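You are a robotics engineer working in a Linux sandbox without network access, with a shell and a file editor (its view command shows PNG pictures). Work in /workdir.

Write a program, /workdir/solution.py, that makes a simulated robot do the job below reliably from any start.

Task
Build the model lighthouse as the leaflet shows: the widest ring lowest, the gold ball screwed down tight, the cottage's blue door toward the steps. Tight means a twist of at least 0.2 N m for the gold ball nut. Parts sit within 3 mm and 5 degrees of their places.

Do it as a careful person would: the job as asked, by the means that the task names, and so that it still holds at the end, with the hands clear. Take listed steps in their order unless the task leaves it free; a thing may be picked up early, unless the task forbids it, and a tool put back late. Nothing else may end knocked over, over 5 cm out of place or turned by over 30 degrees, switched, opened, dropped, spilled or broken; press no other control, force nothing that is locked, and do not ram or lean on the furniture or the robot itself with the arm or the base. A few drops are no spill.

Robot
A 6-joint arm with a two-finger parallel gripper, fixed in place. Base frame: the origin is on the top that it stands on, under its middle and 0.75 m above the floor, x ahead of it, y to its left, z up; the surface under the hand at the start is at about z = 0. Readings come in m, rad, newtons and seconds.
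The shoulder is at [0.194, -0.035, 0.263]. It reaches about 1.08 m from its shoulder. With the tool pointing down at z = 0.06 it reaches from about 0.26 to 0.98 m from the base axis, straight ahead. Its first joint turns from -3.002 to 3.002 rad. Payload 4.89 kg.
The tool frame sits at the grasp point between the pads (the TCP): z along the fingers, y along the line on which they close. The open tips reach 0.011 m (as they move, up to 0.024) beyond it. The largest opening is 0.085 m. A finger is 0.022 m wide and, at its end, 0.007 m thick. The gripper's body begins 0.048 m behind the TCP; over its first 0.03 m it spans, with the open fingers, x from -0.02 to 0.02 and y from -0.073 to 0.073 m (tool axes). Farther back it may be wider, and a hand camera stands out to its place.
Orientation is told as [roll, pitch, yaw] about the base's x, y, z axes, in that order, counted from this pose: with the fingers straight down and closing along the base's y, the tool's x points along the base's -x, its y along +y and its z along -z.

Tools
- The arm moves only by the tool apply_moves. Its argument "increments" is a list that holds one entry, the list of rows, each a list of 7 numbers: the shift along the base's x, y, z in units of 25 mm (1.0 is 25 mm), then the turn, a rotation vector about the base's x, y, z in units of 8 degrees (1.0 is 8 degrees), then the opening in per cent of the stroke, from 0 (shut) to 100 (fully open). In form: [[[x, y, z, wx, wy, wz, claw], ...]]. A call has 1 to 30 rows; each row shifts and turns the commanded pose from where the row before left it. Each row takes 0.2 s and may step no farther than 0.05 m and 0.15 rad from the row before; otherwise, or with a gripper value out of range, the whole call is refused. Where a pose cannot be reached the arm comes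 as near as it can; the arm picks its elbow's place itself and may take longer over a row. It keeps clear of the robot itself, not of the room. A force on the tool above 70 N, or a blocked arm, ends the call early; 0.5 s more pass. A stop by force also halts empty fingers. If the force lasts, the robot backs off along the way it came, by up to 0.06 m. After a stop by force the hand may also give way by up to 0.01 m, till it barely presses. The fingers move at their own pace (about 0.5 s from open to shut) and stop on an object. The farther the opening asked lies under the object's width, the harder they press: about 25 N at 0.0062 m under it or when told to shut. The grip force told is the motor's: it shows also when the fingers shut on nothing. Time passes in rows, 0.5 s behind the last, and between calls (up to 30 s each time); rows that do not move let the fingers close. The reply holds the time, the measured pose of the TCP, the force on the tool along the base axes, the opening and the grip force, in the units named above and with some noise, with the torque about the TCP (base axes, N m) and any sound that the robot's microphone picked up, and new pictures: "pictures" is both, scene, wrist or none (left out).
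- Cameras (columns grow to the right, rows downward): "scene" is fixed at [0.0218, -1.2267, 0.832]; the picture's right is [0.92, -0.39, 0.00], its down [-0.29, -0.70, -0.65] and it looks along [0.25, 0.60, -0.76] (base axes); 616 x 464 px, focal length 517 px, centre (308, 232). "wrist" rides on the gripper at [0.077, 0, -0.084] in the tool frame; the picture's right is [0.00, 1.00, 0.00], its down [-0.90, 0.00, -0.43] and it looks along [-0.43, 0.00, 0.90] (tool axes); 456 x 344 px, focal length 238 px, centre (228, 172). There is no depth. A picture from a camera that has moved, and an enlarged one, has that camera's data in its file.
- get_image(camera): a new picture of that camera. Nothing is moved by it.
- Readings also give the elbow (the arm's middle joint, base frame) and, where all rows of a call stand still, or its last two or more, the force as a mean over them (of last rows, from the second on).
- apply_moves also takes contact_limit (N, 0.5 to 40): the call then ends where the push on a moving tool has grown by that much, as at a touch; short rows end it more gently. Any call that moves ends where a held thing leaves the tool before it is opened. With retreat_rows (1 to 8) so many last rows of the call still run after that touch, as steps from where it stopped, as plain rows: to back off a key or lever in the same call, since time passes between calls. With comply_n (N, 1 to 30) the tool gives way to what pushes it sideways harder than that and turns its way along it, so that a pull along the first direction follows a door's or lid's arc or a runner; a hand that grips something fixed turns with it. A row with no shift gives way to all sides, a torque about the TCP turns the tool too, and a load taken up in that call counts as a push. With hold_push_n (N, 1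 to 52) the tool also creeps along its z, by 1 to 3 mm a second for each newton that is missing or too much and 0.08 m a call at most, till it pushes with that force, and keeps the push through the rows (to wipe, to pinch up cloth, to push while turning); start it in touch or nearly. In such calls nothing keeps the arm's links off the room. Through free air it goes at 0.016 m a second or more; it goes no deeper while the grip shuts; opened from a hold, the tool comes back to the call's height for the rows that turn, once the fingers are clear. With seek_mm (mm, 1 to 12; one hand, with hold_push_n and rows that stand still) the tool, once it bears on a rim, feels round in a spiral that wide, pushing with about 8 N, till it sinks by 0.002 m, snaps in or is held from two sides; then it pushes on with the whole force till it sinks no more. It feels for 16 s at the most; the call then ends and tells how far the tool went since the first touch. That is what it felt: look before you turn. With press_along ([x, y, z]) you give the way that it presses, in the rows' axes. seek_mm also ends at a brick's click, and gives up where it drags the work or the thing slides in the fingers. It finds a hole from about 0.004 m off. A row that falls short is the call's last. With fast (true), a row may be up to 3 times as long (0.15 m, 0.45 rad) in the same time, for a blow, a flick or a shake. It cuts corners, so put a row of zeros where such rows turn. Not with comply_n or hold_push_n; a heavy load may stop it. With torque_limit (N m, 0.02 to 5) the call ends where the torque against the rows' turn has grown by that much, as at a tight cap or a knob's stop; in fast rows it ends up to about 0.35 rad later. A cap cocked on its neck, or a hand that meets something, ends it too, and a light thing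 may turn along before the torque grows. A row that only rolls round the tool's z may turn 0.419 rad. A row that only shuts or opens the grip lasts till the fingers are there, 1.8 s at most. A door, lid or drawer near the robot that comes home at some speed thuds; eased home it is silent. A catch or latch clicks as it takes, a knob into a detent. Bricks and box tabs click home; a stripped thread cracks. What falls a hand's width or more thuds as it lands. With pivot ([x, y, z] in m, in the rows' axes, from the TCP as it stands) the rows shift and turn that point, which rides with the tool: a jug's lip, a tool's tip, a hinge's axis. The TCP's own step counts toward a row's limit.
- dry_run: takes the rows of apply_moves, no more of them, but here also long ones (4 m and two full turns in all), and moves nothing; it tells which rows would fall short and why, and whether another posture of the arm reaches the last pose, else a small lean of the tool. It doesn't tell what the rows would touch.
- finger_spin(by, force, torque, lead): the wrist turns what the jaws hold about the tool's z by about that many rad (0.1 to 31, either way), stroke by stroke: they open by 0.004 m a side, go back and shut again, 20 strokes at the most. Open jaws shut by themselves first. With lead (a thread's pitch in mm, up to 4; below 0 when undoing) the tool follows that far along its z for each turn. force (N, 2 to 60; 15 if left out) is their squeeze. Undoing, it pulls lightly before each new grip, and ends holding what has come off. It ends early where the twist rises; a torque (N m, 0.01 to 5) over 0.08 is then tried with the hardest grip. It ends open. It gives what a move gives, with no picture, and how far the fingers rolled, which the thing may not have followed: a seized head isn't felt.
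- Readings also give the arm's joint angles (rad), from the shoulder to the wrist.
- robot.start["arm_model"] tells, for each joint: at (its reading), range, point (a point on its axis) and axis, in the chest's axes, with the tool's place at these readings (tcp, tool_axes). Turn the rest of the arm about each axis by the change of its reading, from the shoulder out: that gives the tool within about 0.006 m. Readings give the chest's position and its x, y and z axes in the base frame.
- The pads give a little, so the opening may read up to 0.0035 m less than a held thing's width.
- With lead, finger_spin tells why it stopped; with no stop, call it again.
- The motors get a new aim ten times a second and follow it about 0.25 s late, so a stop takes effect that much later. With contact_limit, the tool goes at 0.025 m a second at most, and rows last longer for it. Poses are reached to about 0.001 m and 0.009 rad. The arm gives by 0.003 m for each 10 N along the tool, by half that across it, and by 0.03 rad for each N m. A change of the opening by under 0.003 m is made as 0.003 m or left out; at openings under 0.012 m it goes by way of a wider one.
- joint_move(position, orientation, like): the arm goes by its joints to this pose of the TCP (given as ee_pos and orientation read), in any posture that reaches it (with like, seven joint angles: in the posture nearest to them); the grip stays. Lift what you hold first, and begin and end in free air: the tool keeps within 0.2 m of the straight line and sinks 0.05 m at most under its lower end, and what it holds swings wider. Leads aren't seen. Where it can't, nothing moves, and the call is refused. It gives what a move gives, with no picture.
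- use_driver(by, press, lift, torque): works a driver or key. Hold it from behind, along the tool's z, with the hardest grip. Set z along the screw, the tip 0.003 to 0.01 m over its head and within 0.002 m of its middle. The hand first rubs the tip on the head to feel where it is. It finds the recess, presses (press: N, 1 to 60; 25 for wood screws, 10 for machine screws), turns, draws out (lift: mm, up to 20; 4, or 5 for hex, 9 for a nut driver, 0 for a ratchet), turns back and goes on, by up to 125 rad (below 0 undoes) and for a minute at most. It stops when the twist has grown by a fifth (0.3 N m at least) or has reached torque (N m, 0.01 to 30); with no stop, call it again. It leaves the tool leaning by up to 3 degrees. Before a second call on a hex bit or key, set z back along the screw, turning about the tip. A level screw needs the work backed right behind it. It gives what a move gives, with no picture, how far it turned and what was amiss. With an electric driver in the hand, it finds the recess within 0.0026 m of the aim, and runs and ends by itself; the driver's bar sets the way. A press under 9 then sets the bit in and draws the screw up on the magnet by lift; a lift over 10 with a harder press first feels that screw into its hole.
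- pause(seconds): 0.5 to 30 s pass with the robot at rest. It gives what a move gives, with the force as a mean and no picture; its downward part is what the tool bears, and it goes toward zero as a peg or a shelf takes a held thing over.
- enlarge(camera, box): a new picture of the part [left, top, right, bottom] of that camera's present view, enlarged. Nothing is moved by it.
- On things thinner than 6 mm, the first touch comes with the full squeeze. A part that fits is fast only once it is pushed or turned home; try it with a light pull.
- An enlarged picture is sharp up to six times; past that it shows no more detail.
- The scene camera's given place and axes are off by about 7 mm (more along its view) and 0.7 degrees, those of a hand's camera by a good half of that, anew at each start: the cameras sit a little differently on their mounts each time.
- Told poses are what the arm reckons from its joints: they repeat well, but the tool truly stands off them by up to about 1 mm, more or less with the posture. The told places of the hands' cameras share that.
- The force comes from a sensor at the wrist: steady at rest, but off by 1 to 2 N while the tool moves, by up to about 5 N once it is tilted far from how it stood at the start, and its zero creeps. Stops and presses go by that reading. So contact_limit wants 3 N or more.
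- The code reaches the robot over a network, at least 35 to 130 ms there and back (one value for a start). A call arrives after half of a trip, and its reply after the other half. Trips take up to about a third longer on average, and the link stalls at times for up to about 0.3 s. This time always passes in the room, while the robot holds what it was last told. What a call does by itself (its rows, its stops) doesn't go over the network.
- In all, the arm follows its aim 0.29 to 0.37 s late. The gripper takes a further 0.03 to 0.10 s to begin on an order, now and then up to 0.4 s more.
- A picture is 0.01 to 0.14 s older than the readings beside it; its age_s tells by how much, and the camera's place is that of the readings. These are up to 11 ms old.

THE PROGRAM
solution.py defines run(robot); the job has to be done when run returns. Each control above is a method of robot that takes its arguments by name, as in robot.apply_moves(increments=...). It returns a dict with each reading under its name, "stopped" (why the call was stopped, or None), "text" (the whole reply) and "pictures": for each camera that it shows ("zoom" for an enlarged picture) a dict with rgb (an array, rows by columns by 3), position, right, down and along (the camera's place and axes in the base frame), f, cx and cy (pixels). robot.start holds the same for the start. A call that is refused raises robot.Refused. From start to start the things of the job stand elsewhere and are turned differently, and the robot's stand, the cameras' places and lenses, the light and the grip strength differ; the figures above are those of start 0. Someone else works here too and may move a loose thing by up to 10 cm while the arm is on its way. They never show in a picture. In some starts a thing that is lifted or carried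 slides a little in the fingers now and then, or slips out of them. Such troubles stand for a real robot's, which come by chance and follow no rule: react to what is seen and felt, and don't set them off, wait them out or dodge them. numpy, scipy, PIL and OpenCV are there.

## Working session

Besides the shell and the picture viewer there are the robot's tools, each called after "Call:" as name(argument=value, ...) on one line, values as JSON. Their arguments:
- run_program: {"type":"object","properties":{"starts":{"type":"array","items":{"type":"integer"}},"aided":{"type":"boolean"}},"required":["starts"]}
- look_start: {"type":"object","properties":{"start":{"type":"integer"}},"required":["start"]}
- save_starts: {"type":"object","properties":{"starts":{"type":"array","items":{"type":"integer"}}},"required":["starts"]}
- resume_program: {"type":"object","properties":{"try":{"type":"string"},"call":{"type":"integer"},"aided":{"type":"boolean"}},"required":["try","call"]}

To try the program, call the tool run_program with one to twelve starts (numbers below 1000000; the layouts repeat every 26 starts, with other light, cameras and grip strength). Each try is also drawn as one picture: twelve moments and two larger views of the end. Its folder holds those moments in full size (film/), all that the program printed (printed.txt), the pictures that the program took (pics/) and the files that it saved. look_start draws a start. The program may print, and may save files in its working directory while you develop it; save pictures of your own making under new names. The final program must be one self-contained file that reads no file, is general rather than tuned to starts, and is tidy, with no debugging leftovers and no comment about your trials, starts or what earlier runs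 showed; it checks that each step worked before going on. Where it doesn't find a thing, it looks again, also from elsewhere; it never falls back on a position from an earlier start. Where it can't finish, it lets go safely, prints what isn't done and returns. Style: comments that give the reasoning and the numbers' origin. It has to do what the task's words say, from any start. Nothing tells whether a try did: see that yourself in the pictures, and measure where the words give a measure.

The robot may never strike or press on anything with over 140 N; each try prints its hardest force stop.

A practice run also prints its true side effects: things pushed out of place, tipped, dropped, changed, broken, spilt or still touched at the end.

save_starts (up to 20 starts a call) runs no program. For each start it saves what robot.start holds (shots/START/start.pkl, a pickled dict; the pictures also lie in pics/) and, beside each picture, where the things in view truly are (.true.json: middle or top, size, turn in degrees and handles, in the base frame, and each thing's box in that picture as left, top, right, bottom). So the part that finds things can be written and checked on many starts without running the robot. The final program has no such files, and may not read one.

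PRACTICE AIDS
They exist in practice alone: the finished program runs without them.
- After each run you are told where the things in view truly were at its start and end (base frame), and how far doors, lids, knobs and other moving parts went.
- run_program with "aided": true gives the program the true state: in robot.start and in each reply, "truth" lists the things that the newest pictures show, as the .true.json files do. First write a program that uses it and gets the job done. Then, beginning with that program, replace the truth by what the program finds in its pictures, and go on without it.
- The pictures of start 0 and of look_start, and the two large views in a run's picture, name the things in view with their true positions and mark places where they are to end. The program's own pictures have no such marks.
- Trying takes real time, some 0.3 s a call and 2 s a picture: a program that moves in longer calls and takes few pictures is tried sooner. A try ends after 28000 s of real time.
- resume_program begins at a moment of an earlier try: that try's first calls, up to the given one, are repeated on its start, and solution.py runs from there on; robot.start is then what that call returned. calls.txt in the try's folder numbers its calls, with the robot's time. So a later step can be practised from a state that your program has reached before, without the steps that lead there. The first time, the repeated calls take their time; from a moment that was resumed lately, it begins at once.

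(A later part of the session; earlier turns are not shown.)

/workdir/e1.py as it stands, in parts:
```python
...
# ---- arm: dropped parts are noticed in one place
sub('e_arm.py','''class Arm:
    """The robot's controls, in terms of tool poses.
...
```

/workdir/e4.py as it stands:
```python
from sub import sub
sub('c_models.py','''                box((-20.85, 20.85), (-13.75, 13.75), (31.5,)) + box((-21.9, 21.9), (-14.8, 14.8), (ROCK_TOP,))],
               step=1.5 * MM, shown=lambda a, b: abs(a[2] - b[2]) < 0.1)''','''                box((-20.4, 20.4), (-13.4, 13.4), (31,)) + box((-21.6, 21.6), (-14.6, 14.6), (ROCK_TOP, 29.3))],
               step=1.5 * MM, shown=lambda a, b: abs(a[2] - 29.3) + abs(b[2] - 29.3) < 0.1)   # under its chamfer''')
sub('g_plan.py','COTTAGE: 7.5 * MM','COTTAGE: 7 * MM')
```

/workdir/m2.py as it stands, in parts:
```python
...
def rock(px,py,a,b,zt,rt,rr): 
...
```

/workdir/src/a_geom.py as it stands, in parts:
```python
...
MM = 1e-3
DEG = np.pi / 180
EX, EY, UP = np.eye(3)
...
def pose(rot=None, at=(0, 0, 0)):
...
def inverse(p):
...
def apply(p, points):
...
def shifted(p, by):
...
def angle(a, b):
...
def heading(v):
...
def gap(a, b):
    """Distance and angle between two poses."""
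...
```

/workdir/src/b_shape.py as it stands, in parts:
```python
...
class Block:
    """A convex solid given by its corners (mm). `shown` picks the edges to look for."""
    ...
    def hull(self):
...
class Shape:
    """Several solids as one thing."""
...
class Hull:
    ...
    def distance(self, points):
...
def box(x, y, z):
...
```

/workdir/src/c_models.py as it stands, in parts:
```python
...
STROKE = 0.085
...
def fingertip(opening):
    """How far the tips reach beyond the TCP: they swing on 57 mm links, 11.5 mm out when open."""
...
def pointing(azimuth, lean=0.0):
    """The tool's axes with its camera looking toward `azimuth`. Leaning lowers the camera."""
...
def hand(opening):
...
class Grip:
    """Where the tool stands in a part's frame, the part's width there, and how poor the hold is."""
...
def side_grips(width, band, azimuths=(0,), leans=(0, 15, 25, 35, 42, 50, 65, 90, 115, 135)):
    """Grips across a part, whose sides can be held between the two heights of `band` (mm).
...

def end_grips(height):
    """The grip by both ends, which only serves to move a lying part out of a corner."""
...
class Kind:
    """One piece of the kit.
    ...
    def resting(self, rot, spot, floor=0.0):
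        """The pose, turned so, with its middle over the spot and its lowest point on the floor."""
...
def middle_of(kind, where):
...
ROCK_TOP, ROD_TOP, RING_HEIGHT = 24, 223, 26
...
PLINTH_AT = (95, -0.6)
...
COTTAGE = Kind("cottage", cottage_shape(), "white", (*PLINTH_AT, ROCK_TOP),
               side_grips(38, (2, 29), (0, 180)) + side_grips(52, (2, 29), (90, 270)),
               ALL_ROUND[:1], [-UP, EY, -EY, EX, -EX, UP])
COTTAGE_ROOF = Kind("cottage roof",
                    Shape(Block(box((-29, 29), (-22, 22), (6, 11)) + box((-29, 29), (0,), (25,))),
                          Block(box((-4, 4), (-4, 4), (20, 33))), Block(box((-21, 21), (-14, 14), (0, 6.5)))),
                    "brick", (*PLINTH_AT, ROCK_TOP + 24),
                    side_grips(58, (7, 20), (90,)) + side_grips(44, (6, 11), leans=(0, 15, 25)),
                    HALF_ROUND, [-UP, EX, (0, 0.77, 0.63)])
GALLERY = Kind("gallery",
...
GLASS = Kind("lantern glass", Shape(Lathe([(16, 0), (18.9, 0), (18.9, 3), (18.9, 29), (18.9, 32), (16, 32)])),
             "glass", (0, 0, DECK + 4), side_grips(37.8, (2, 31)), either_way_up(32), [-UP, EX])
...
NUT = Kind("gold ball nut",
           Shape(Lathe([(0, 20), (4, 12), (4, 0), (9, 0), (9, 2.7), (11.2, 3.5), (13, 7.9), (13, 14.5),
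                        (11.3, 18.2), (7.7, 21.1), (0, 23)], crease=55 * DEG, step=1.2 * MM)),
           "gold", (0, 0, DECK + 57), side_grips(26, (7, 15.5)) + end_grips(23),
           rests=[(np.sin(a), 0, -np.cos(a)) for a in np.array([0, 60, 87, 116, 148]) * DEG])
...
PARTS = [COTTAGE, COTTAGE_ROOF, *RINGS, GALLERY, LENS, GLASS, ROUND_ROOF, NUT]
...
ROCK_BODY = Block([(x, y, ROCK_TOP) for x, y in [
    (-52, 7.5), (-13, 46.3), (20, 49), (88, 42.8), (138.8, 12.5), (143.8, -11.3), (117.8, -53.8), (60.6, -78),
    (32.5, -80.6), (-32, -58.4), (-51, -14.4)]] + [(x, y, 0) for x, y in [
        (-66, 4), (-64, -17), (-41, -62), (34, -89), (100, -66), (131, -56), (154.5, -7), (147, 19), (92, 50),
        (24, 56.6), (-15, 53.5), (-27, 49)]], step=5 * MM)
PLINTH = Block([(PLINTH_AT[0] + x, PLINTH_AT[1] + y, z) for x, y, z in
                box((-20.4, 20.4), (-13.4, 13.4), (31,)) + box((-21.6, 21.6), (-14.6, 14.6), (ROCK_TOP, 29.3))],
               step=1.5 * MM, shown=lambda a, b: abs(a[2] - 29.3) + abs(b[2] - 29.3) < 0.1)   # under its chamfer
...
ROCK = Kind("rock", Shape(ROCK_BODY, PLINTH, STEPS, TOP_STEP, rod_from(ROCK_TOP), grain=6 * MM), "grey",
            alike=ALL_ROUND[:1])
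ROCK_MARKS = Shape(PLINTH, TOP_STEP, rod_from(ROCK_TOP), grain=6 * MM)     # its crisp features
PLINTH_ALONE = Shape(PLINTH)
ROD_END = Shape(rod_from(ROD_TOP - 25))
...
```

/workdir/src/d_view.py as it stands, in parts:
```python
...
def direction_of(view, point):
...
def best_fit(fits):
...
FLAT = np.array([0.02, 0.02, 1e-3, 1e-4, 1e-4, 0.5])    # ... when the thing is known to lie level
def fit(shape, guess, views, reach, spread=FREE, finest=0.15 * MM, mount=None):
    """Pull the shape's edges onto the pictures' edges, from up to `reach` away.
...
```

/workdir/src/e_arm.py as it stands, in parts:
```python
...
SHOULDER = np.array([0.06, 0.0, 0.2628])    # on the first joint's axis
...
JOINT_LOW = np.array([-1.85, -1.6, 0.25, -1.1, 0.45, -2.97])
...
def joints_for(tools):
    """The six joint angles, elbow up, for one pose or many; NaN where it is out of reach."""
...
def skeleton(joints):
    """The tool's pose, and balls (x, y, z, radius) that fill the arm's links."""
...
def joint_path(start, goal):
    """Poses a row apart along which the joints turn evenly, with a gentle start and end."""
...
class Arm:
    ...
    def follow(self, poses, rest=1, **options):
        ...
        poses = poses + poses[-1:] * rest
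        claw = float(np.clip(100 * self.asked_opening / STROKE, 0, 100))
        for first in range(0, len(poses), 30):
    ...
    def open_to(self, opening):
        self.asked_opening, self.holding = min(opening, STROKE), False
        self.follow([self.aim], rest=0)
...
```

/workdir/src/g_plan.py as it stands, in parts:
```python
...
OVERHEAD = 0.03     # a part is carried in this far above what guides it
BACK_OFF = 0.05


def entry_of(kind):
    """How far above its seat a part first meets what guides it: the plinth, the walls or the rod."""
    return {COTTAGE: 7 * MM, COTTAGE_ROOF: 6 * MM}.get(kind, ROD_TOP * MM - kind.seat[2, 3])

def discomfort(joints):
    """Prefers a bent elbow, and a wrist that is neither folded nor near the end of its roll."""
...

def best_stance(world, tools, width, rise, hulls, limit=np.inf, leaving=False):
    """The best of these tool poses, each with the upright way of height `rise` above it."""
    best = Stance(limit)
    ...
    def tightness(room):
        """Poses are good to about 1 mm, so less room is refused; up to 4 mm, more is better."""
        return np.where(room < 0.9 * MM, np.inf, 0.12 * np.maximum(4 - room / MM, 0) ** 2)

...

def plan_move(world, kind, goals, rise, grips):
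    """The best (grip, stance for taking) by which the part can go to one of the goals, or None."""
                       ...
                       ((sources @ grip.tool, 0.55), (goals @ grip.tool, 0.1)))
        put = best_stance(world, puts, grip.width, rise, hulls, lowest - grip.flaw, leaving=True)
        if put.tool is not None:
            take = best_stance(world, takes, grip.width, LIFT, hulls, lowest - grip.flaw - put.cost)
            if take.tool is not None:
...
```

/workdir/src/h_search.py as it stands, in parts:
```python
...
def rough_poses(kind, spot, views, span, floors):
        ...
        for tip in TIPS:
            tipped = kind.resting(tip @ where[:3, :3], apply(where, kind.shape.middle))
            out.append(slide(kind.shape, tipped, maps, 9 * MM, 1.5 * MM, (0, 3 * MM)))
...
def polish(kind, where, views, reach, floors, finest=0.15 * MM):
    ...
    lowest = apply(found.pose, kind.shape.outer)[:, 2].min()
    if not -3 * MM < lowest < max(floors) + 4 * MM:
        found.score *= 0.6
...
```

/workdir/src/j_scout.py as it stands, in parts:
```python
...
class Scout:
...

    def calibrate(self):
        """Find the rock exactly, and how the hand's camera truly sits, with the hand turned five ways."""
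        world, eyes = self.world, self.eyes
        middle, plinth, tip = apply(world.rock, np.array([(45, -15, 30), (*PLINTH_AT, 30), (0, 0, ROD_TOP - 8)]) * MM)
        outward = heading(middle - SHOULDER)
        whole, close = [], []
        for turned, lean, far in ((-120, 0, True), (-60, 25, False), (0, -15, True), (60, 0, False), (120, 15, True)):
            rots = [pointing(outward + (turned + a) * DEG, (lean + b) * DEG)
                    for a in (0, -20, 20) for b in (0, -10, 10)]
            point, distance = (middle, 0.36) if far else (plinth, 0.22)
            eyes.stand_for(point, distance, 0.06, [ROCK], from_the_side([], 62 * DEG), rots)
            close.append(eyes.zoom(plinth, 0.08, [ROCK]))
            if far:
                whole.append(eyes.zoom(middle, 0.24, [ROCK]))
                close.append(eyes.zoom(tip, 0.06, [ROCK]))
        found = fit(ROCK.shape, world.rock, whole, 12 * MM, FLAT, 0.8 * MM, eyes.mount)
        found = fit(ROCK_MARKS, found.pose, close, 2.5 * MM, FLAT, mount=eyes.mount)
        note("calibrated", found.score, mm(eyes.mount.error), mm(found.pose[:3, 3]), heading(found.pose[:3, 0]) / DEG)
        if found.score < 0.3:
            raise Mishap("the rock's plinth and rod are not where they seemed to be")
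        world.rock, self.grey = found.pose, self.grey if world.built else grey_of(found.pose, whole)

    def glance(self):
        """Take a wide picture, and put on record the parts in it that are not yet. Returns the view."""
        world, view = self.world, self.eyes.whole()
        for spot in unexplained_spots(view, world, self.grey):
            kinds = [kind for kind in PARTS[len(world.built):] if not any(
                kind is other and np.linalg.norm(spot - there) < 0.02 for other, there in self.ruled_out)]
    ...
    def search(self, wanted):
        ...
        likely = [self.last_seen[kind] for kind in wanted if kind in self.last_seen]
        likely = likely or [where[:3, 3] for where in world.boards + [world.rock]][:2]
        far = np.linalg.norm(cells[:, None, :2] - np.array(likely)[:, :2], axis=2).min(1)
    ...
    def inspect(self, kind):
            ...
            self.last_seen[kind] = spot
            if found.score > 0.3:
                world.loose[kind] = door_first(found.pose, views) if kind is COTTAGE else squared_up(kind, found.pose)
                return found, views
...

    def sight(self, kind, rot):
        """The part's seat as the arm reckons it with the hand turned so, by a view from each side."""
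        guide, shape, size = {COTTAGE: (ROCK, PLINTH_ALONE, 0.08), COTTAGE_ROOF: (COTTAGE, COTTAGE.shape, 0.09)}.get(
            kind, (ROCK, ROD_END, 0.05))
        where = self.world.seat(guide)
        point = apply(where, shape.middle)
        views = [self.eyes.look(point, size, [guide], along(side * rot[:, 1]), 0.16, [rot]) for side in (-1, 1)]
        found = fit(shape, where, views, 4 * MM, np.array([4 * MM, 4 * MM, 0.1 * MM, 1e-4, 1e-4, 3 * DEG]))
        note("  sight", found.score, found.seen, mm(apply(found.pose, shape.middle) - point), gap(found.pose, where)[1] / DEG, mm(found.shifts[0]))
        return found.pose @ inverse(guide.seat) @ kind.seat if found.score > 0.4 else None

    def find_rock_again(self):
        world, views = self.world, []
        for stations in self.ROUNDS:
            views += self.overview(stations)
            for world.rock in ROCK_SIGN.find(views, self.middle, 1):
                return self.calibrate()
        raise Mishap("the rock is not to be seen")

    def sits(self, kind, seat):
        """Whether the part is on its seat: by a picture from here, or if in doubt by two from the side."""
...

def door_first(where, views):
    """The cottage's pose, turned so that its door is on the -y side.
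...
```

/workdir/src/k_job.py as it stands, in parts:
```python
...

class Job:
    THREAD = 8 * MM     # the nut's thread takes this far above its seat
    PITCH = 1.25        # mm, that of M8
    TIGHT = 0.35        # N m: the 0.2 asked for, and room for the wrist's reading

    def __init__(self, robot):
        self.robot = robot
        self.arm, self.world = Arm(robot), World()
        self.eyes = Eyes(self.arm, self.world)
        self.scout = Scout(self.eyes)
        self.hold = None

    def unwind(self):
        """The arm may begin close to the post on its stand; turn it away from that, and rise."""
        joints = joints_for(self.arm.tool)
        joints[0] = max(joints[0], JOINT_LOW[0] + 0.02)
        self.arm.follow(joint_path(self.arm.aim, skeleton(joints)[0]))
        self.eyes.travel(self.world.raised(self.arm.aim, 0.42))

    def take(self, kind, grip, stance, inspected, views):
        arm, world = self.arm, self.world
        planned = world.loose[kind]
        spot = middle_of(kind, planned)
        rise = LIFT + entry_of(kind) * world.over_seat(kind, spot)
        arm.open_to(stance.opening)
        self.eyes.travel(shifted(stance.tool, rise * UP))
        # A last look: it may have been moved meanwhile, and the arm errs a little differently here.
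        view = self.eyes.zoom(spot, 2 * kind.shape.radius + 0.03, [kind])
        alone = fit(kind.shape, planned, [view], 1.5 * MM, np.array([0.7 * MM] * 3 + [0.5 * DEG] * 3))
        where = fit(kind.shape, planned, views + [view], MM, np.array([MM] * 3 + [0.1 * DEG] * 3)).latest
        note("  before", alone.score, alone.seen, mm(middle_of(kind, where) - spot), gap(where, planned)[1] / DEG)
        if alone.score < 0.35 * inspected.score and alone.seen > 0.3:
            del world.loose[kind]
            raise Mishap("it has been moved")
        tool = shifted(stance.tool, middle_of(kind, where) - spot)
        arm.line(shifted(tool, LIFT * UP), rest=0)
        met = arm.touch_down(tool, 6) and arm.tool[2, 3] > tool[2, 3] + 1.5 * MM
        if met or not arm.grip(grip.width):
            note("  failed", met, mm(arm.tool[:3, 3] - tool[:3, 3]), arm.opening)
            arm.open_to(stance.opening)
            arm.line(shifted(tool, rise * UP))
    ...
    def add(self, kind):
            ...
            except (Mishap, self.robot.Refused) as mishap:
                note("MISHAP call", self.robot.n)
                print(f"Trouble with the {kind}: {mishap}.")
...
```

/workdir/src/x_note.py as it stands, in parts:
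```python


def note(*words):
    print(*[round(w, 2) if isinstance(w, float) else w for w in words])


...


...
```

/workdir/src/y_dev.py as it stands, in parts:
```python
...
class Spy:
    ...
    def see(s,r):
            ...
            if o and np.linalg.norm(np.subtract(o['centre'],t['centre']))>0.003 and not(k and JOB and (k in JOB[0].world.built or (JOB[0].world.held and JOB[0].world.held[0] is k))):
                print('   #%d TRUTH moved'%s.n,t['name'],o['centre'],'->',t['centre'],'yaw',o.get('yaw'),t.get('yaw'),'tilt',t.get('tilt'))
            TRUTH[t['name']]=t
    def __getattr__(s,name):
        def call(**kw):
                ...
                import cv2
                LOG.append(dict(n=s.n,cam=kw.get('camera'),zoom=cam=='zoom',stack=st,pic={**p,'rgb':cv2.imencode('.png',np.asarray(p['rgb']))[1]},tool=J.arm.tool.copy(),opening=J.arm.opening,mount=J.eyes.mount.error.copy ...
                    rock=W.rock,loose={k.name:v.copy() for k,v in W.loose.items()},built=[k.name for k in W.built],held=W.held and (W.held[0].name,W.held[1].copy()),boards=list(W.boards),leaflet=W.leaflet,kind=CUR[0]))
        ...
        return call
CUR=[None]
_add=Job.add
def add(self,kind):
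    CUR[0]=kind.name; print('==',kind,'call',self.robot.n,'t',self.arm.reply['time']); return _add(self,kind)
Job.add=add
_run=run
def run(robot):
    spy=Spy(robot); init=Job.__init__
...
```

```bash
cd /workdir && python3 - <<'E'
from sub import sub
# chimney grips
sub('c_models.py','''def end_grips(height):''','''def chimney_grips(roof):
    """Grips by the chimney, with the tips 1.5 mm clear of the roof. They keep the arm higher than any other."""
    tips = np.vstack([hand(opening).fine[:, :3] for opening in (8 * MM, 20 * MM)])
    return [Grip(grip.tool, grip.width, grip.flaw + 1) for grip in side_grips(8, (23, 33), (0, 90), (0, 15, 20, 25, 35))
            if roof.hull().distance(apply(grip.tool, tips)).min() > MM]


def end_grips(height):''')
sub('c_models.py','''COTTAGE_ROOF = Kind("cottage roof",
                    Shape(Block(box((-29, 29), (-22, 22), (6, 11)) + box((-29, 29), (0,), (25,))),
                          Block(box((-4, 4), (-4, 4), (20, 33))), Block(box((-21, 21), (-14, 14), (0, 6.5)))),
                    "brick", (*PLINTH_AT, ROCK_TOP + 24),
                    side_grips(58, (7, 20), (90,)) + side_grips(44, (6, 11), leans=(0, 15, 25)),
''','''GABLED = Block(box((-29, 29), (-22, 22), (6, 11)) + box((-29, 29), (0,), (25,)))
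COTTAGE_ROOF = Kind("cottage roof",
                    Shape(GABLED, Block(box((-4, 4), (-4, 4), (20, 33))), Block(box((-21, 21), (-14, 14), (0, 6.5)))),
                    "brick", (*PLINTH_AT, ROCK_TOP + 24),
                    side_grips(58, (7, 20), (90,)) + side_grips(44, (6, 11), leans=(0, 15, 25)) + chimney_grips(GABLED),
''')
sub('c_models.py','with the tips 1.5 mm clear','with the tips 1 mm clear')
sub('e_arm.py','self.asked_opening, self.holding = min(opening, STROKE), False','self.asked_opening, self.holding = float(np.clip(opening, 0, STROKE)), False')
sub('e_arm.py','claw = float(np.clip(100 * self.asked_opening / STROKE, 0, 100))','claw = min(100 * self.asked_opening / STROKE, 100)')
# floors
sub('h_search.py','tipped = kind.resting(tip @ where[:3, :3], apply(where, kind.shape.middle))','tipped = kind.resting(tip @ where[:3, :3], apply(where, kind.shape.middle), min(floors))')
sub('h_search.py','if not -3 * MM < lowest < max(floors) + 4 * MM:','if not min(floors) - 3 * MM < lowest < max(floors) + 4 * MM:')
E
cat > t8.py <<'E'
exec(open('t4.py').read().split("if __name__")[0])
print([(describe) for describe in [(round(g.width*1e3),round(np.arccos(-g.tool[2,2])/DEG),round(g.flaw,2),round(apply(g.tool,[0,0,fingertip(g.width)])[2]*1e3,1)) for g in COTTAGE_ROOF.grips if g.width<0.01]])
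for p in DATA:
    T=truth_in(p); W=true_world(T); k=COTTAGE_ROOF; W.loose.pop(COTTAGE,0); W.built=[COTTAGE]
    if k not in W.loose: continue
    pl=plan_move(W,k,W.seat(k)@k.alike,entry_of(k)+OVERHEAD,k.grips)
    print(int(p[-2:])%26,pl and (round(pl[0].width*1e3),round(np.arccos(-pl[0].tool[2,2])/DEG),round(pl[0].flaw,2),round(pl[1].cost,2),joints_for(pl[1].tool)[[2,5]]))
E
OMP_NUM_THREADS=1 timeout 500 python3 t8.py
```

```text
[(8, 0, np.float64(1.75), np.float64(25.0)), (8, 0, np.float64(1.75), np.float64(25.0)), (8, 25, np.float64(2.04), np.float64(25.5)), (8, 25, np.float64(2.04), np.float64(25.5)), (8, 0, np.float64(2.05), np.float64(25.0)), (8, 0, np.float64(2.05), np.float64(25.0)), (8, 20, np.float64(2.22), np.float64(26.0)), (8, 20, np.float64(2.22), np.float64(26.0)), (8, 15, np.float64(2.33), np.float64(26.4)), (8, 15, np.float64(2.33), np.float64(26.4)), (8, 15, np.float64(2.33), np.float64(26.4)), (8, 15, np.float64(2.33), np.float64(26.4)), (8, 25, np.float64(2.34), np.float64(27.7)), (8, 25, np.float64(2.34), np.float64(23.4)), (8, 25, np.float64(2.34), np.float64(23.4)), (8, 25, np.float64(2.34), np.float64(27.7)), (8, 0, np.float64(2.35), np.float64(27.0)), (8, 0, np.float64(2.35), np.float64(27.0)), (8, 35, np.float64(2.51), np.float64(29.4)), (8, 35, np.float64(2.51), np.float64(29.4)), (8, 20, np.float64(2.52), np.float64(27.7)), (8, 20, np.float64(2.52), np.float64(27.7)), (8, 20, np.float64(2.52), np.float64(24.3)), (8, 20, np.float64(2.52), np.float64(24.3)), (8, 20, np.float64(2.52), np.float64(27.7)), (8, 20, np.float64(2.52), np.float64(27.7)), (8, 15, np.float64(2.63), np.float64(27.7)), (8, 15, np.float64(2.63), np.float64(27.7)), (8, 15, np.float64(2.63), np.float64(25.1)), (8, 15, np.float64(2.63), np.float64(25.1)), (8, 15, np.float64(2.63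), np.float64(27.7)), (8, 15, np.float64(2.63), np.float64(27.7)), (8, 25, np.float64(2.64), np.float64(27.5)), (8, 25, np.float64(2.64), np.float64(27.5)), (8, 25, np.float64(2.64), np.float64(27.5)), (8, 25, np.float64(2.64), np.float64(27.5)), (8, 0, np.float64(2.65), np.float64(27.0)), (8, 0, np.float64(2.65), np.float64(27.0)), (8, 0, np.float64(2.65), np.float64(27.0)), (8, 0, np.float64(2.65), np.float64(27.0)), (8, 25, np.float64(2.94), np.float64(29.7)), (8, 25, np.float64(2.94), np.float64(29.7)), (8, 25, np.float64(2.94), np.float64(25.4)), (8, 25, np.float64(2.94), np.float64(25.4)), (8, 25, np.float64(2.94), np.float64(29.7)), (8, 25, np.float64(2.94), np.float64(29.7))]
0 (44, 15, np.float64(0.13), np.float64(0.2), array([ 0.723, -0.567]))
1 (44, 15, np.float64(0.13), np.float64(0.43), array([0.485, 0.041]))
2 (44, 0, np.float64(0.0), np.float64(0.21), array([0.93, 1.41]))
3 (58, 15, np.float64(0.13), np.float64(0.04), array([0.669, 0.16 ]))
4 (58, 15, np.float64(0.13), np.float64(0.05), array([0.613, 0.227]))
5 (58, 15, np.float64(0.13), np.float64(0.5), array([0.458, 0.284]))
6 (58, 15, np.float64(0.13), np.float64(0.27), array([0.528, 0.214]))
7 (58, 15, np.float64(0.13), np.float64(0.12), array([ 0.659, -0.521]))
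8 (58, 15, np.float64(0.13), np.float64(0.0), array([ 0.628, -0.005]))
9 (58, 15, np.float64(0.13), np.float64(0.27), array([0.528, 0.214]))
10 (58, 15, np.float64(0.13), np.float64(0.04), array([ 0.62 , -0.183]))
11 (44, 25, np.float64(0.52), np.float64(0.13), array([ 0.591, -0.008]))
12 (8, 20, np.float64(2.22), np.float64(0.18), array([0.556, 0.098]))
13 (58, 25, np.float64(0.44), np.float64(0.07), array([0.685, 0.227]))
14 (58, 15, np.float64(0.13), np.float64(0.27), array([0.528, 0.214]))
15 (58, 25, np.float64(0.74), np.float64(0.66), array([0.622, 0.197]))
17 (58, 15, np.float64(0.13), np.float64(0.34), array([0.509, 0.259]))
18 (44, 15, np.float64(0.13), np.float64(0.25), array([ 0.595, -0.642]))
19 (44, 15, np.float64(0.13), np.float64(0.15), array([0.873, 0.327]))
20 (58, 25, np.float64(0.44), np.float64(0.06), array([0.739, 0.212]))
21 None
22 (44, 15, np.float64(0.13), np.float64(0.86), array([ 0.393, -0.655]))
24 (58, 15, np.float64(0.13), np.float64(0.2), array([0.548, 0.171]))
```

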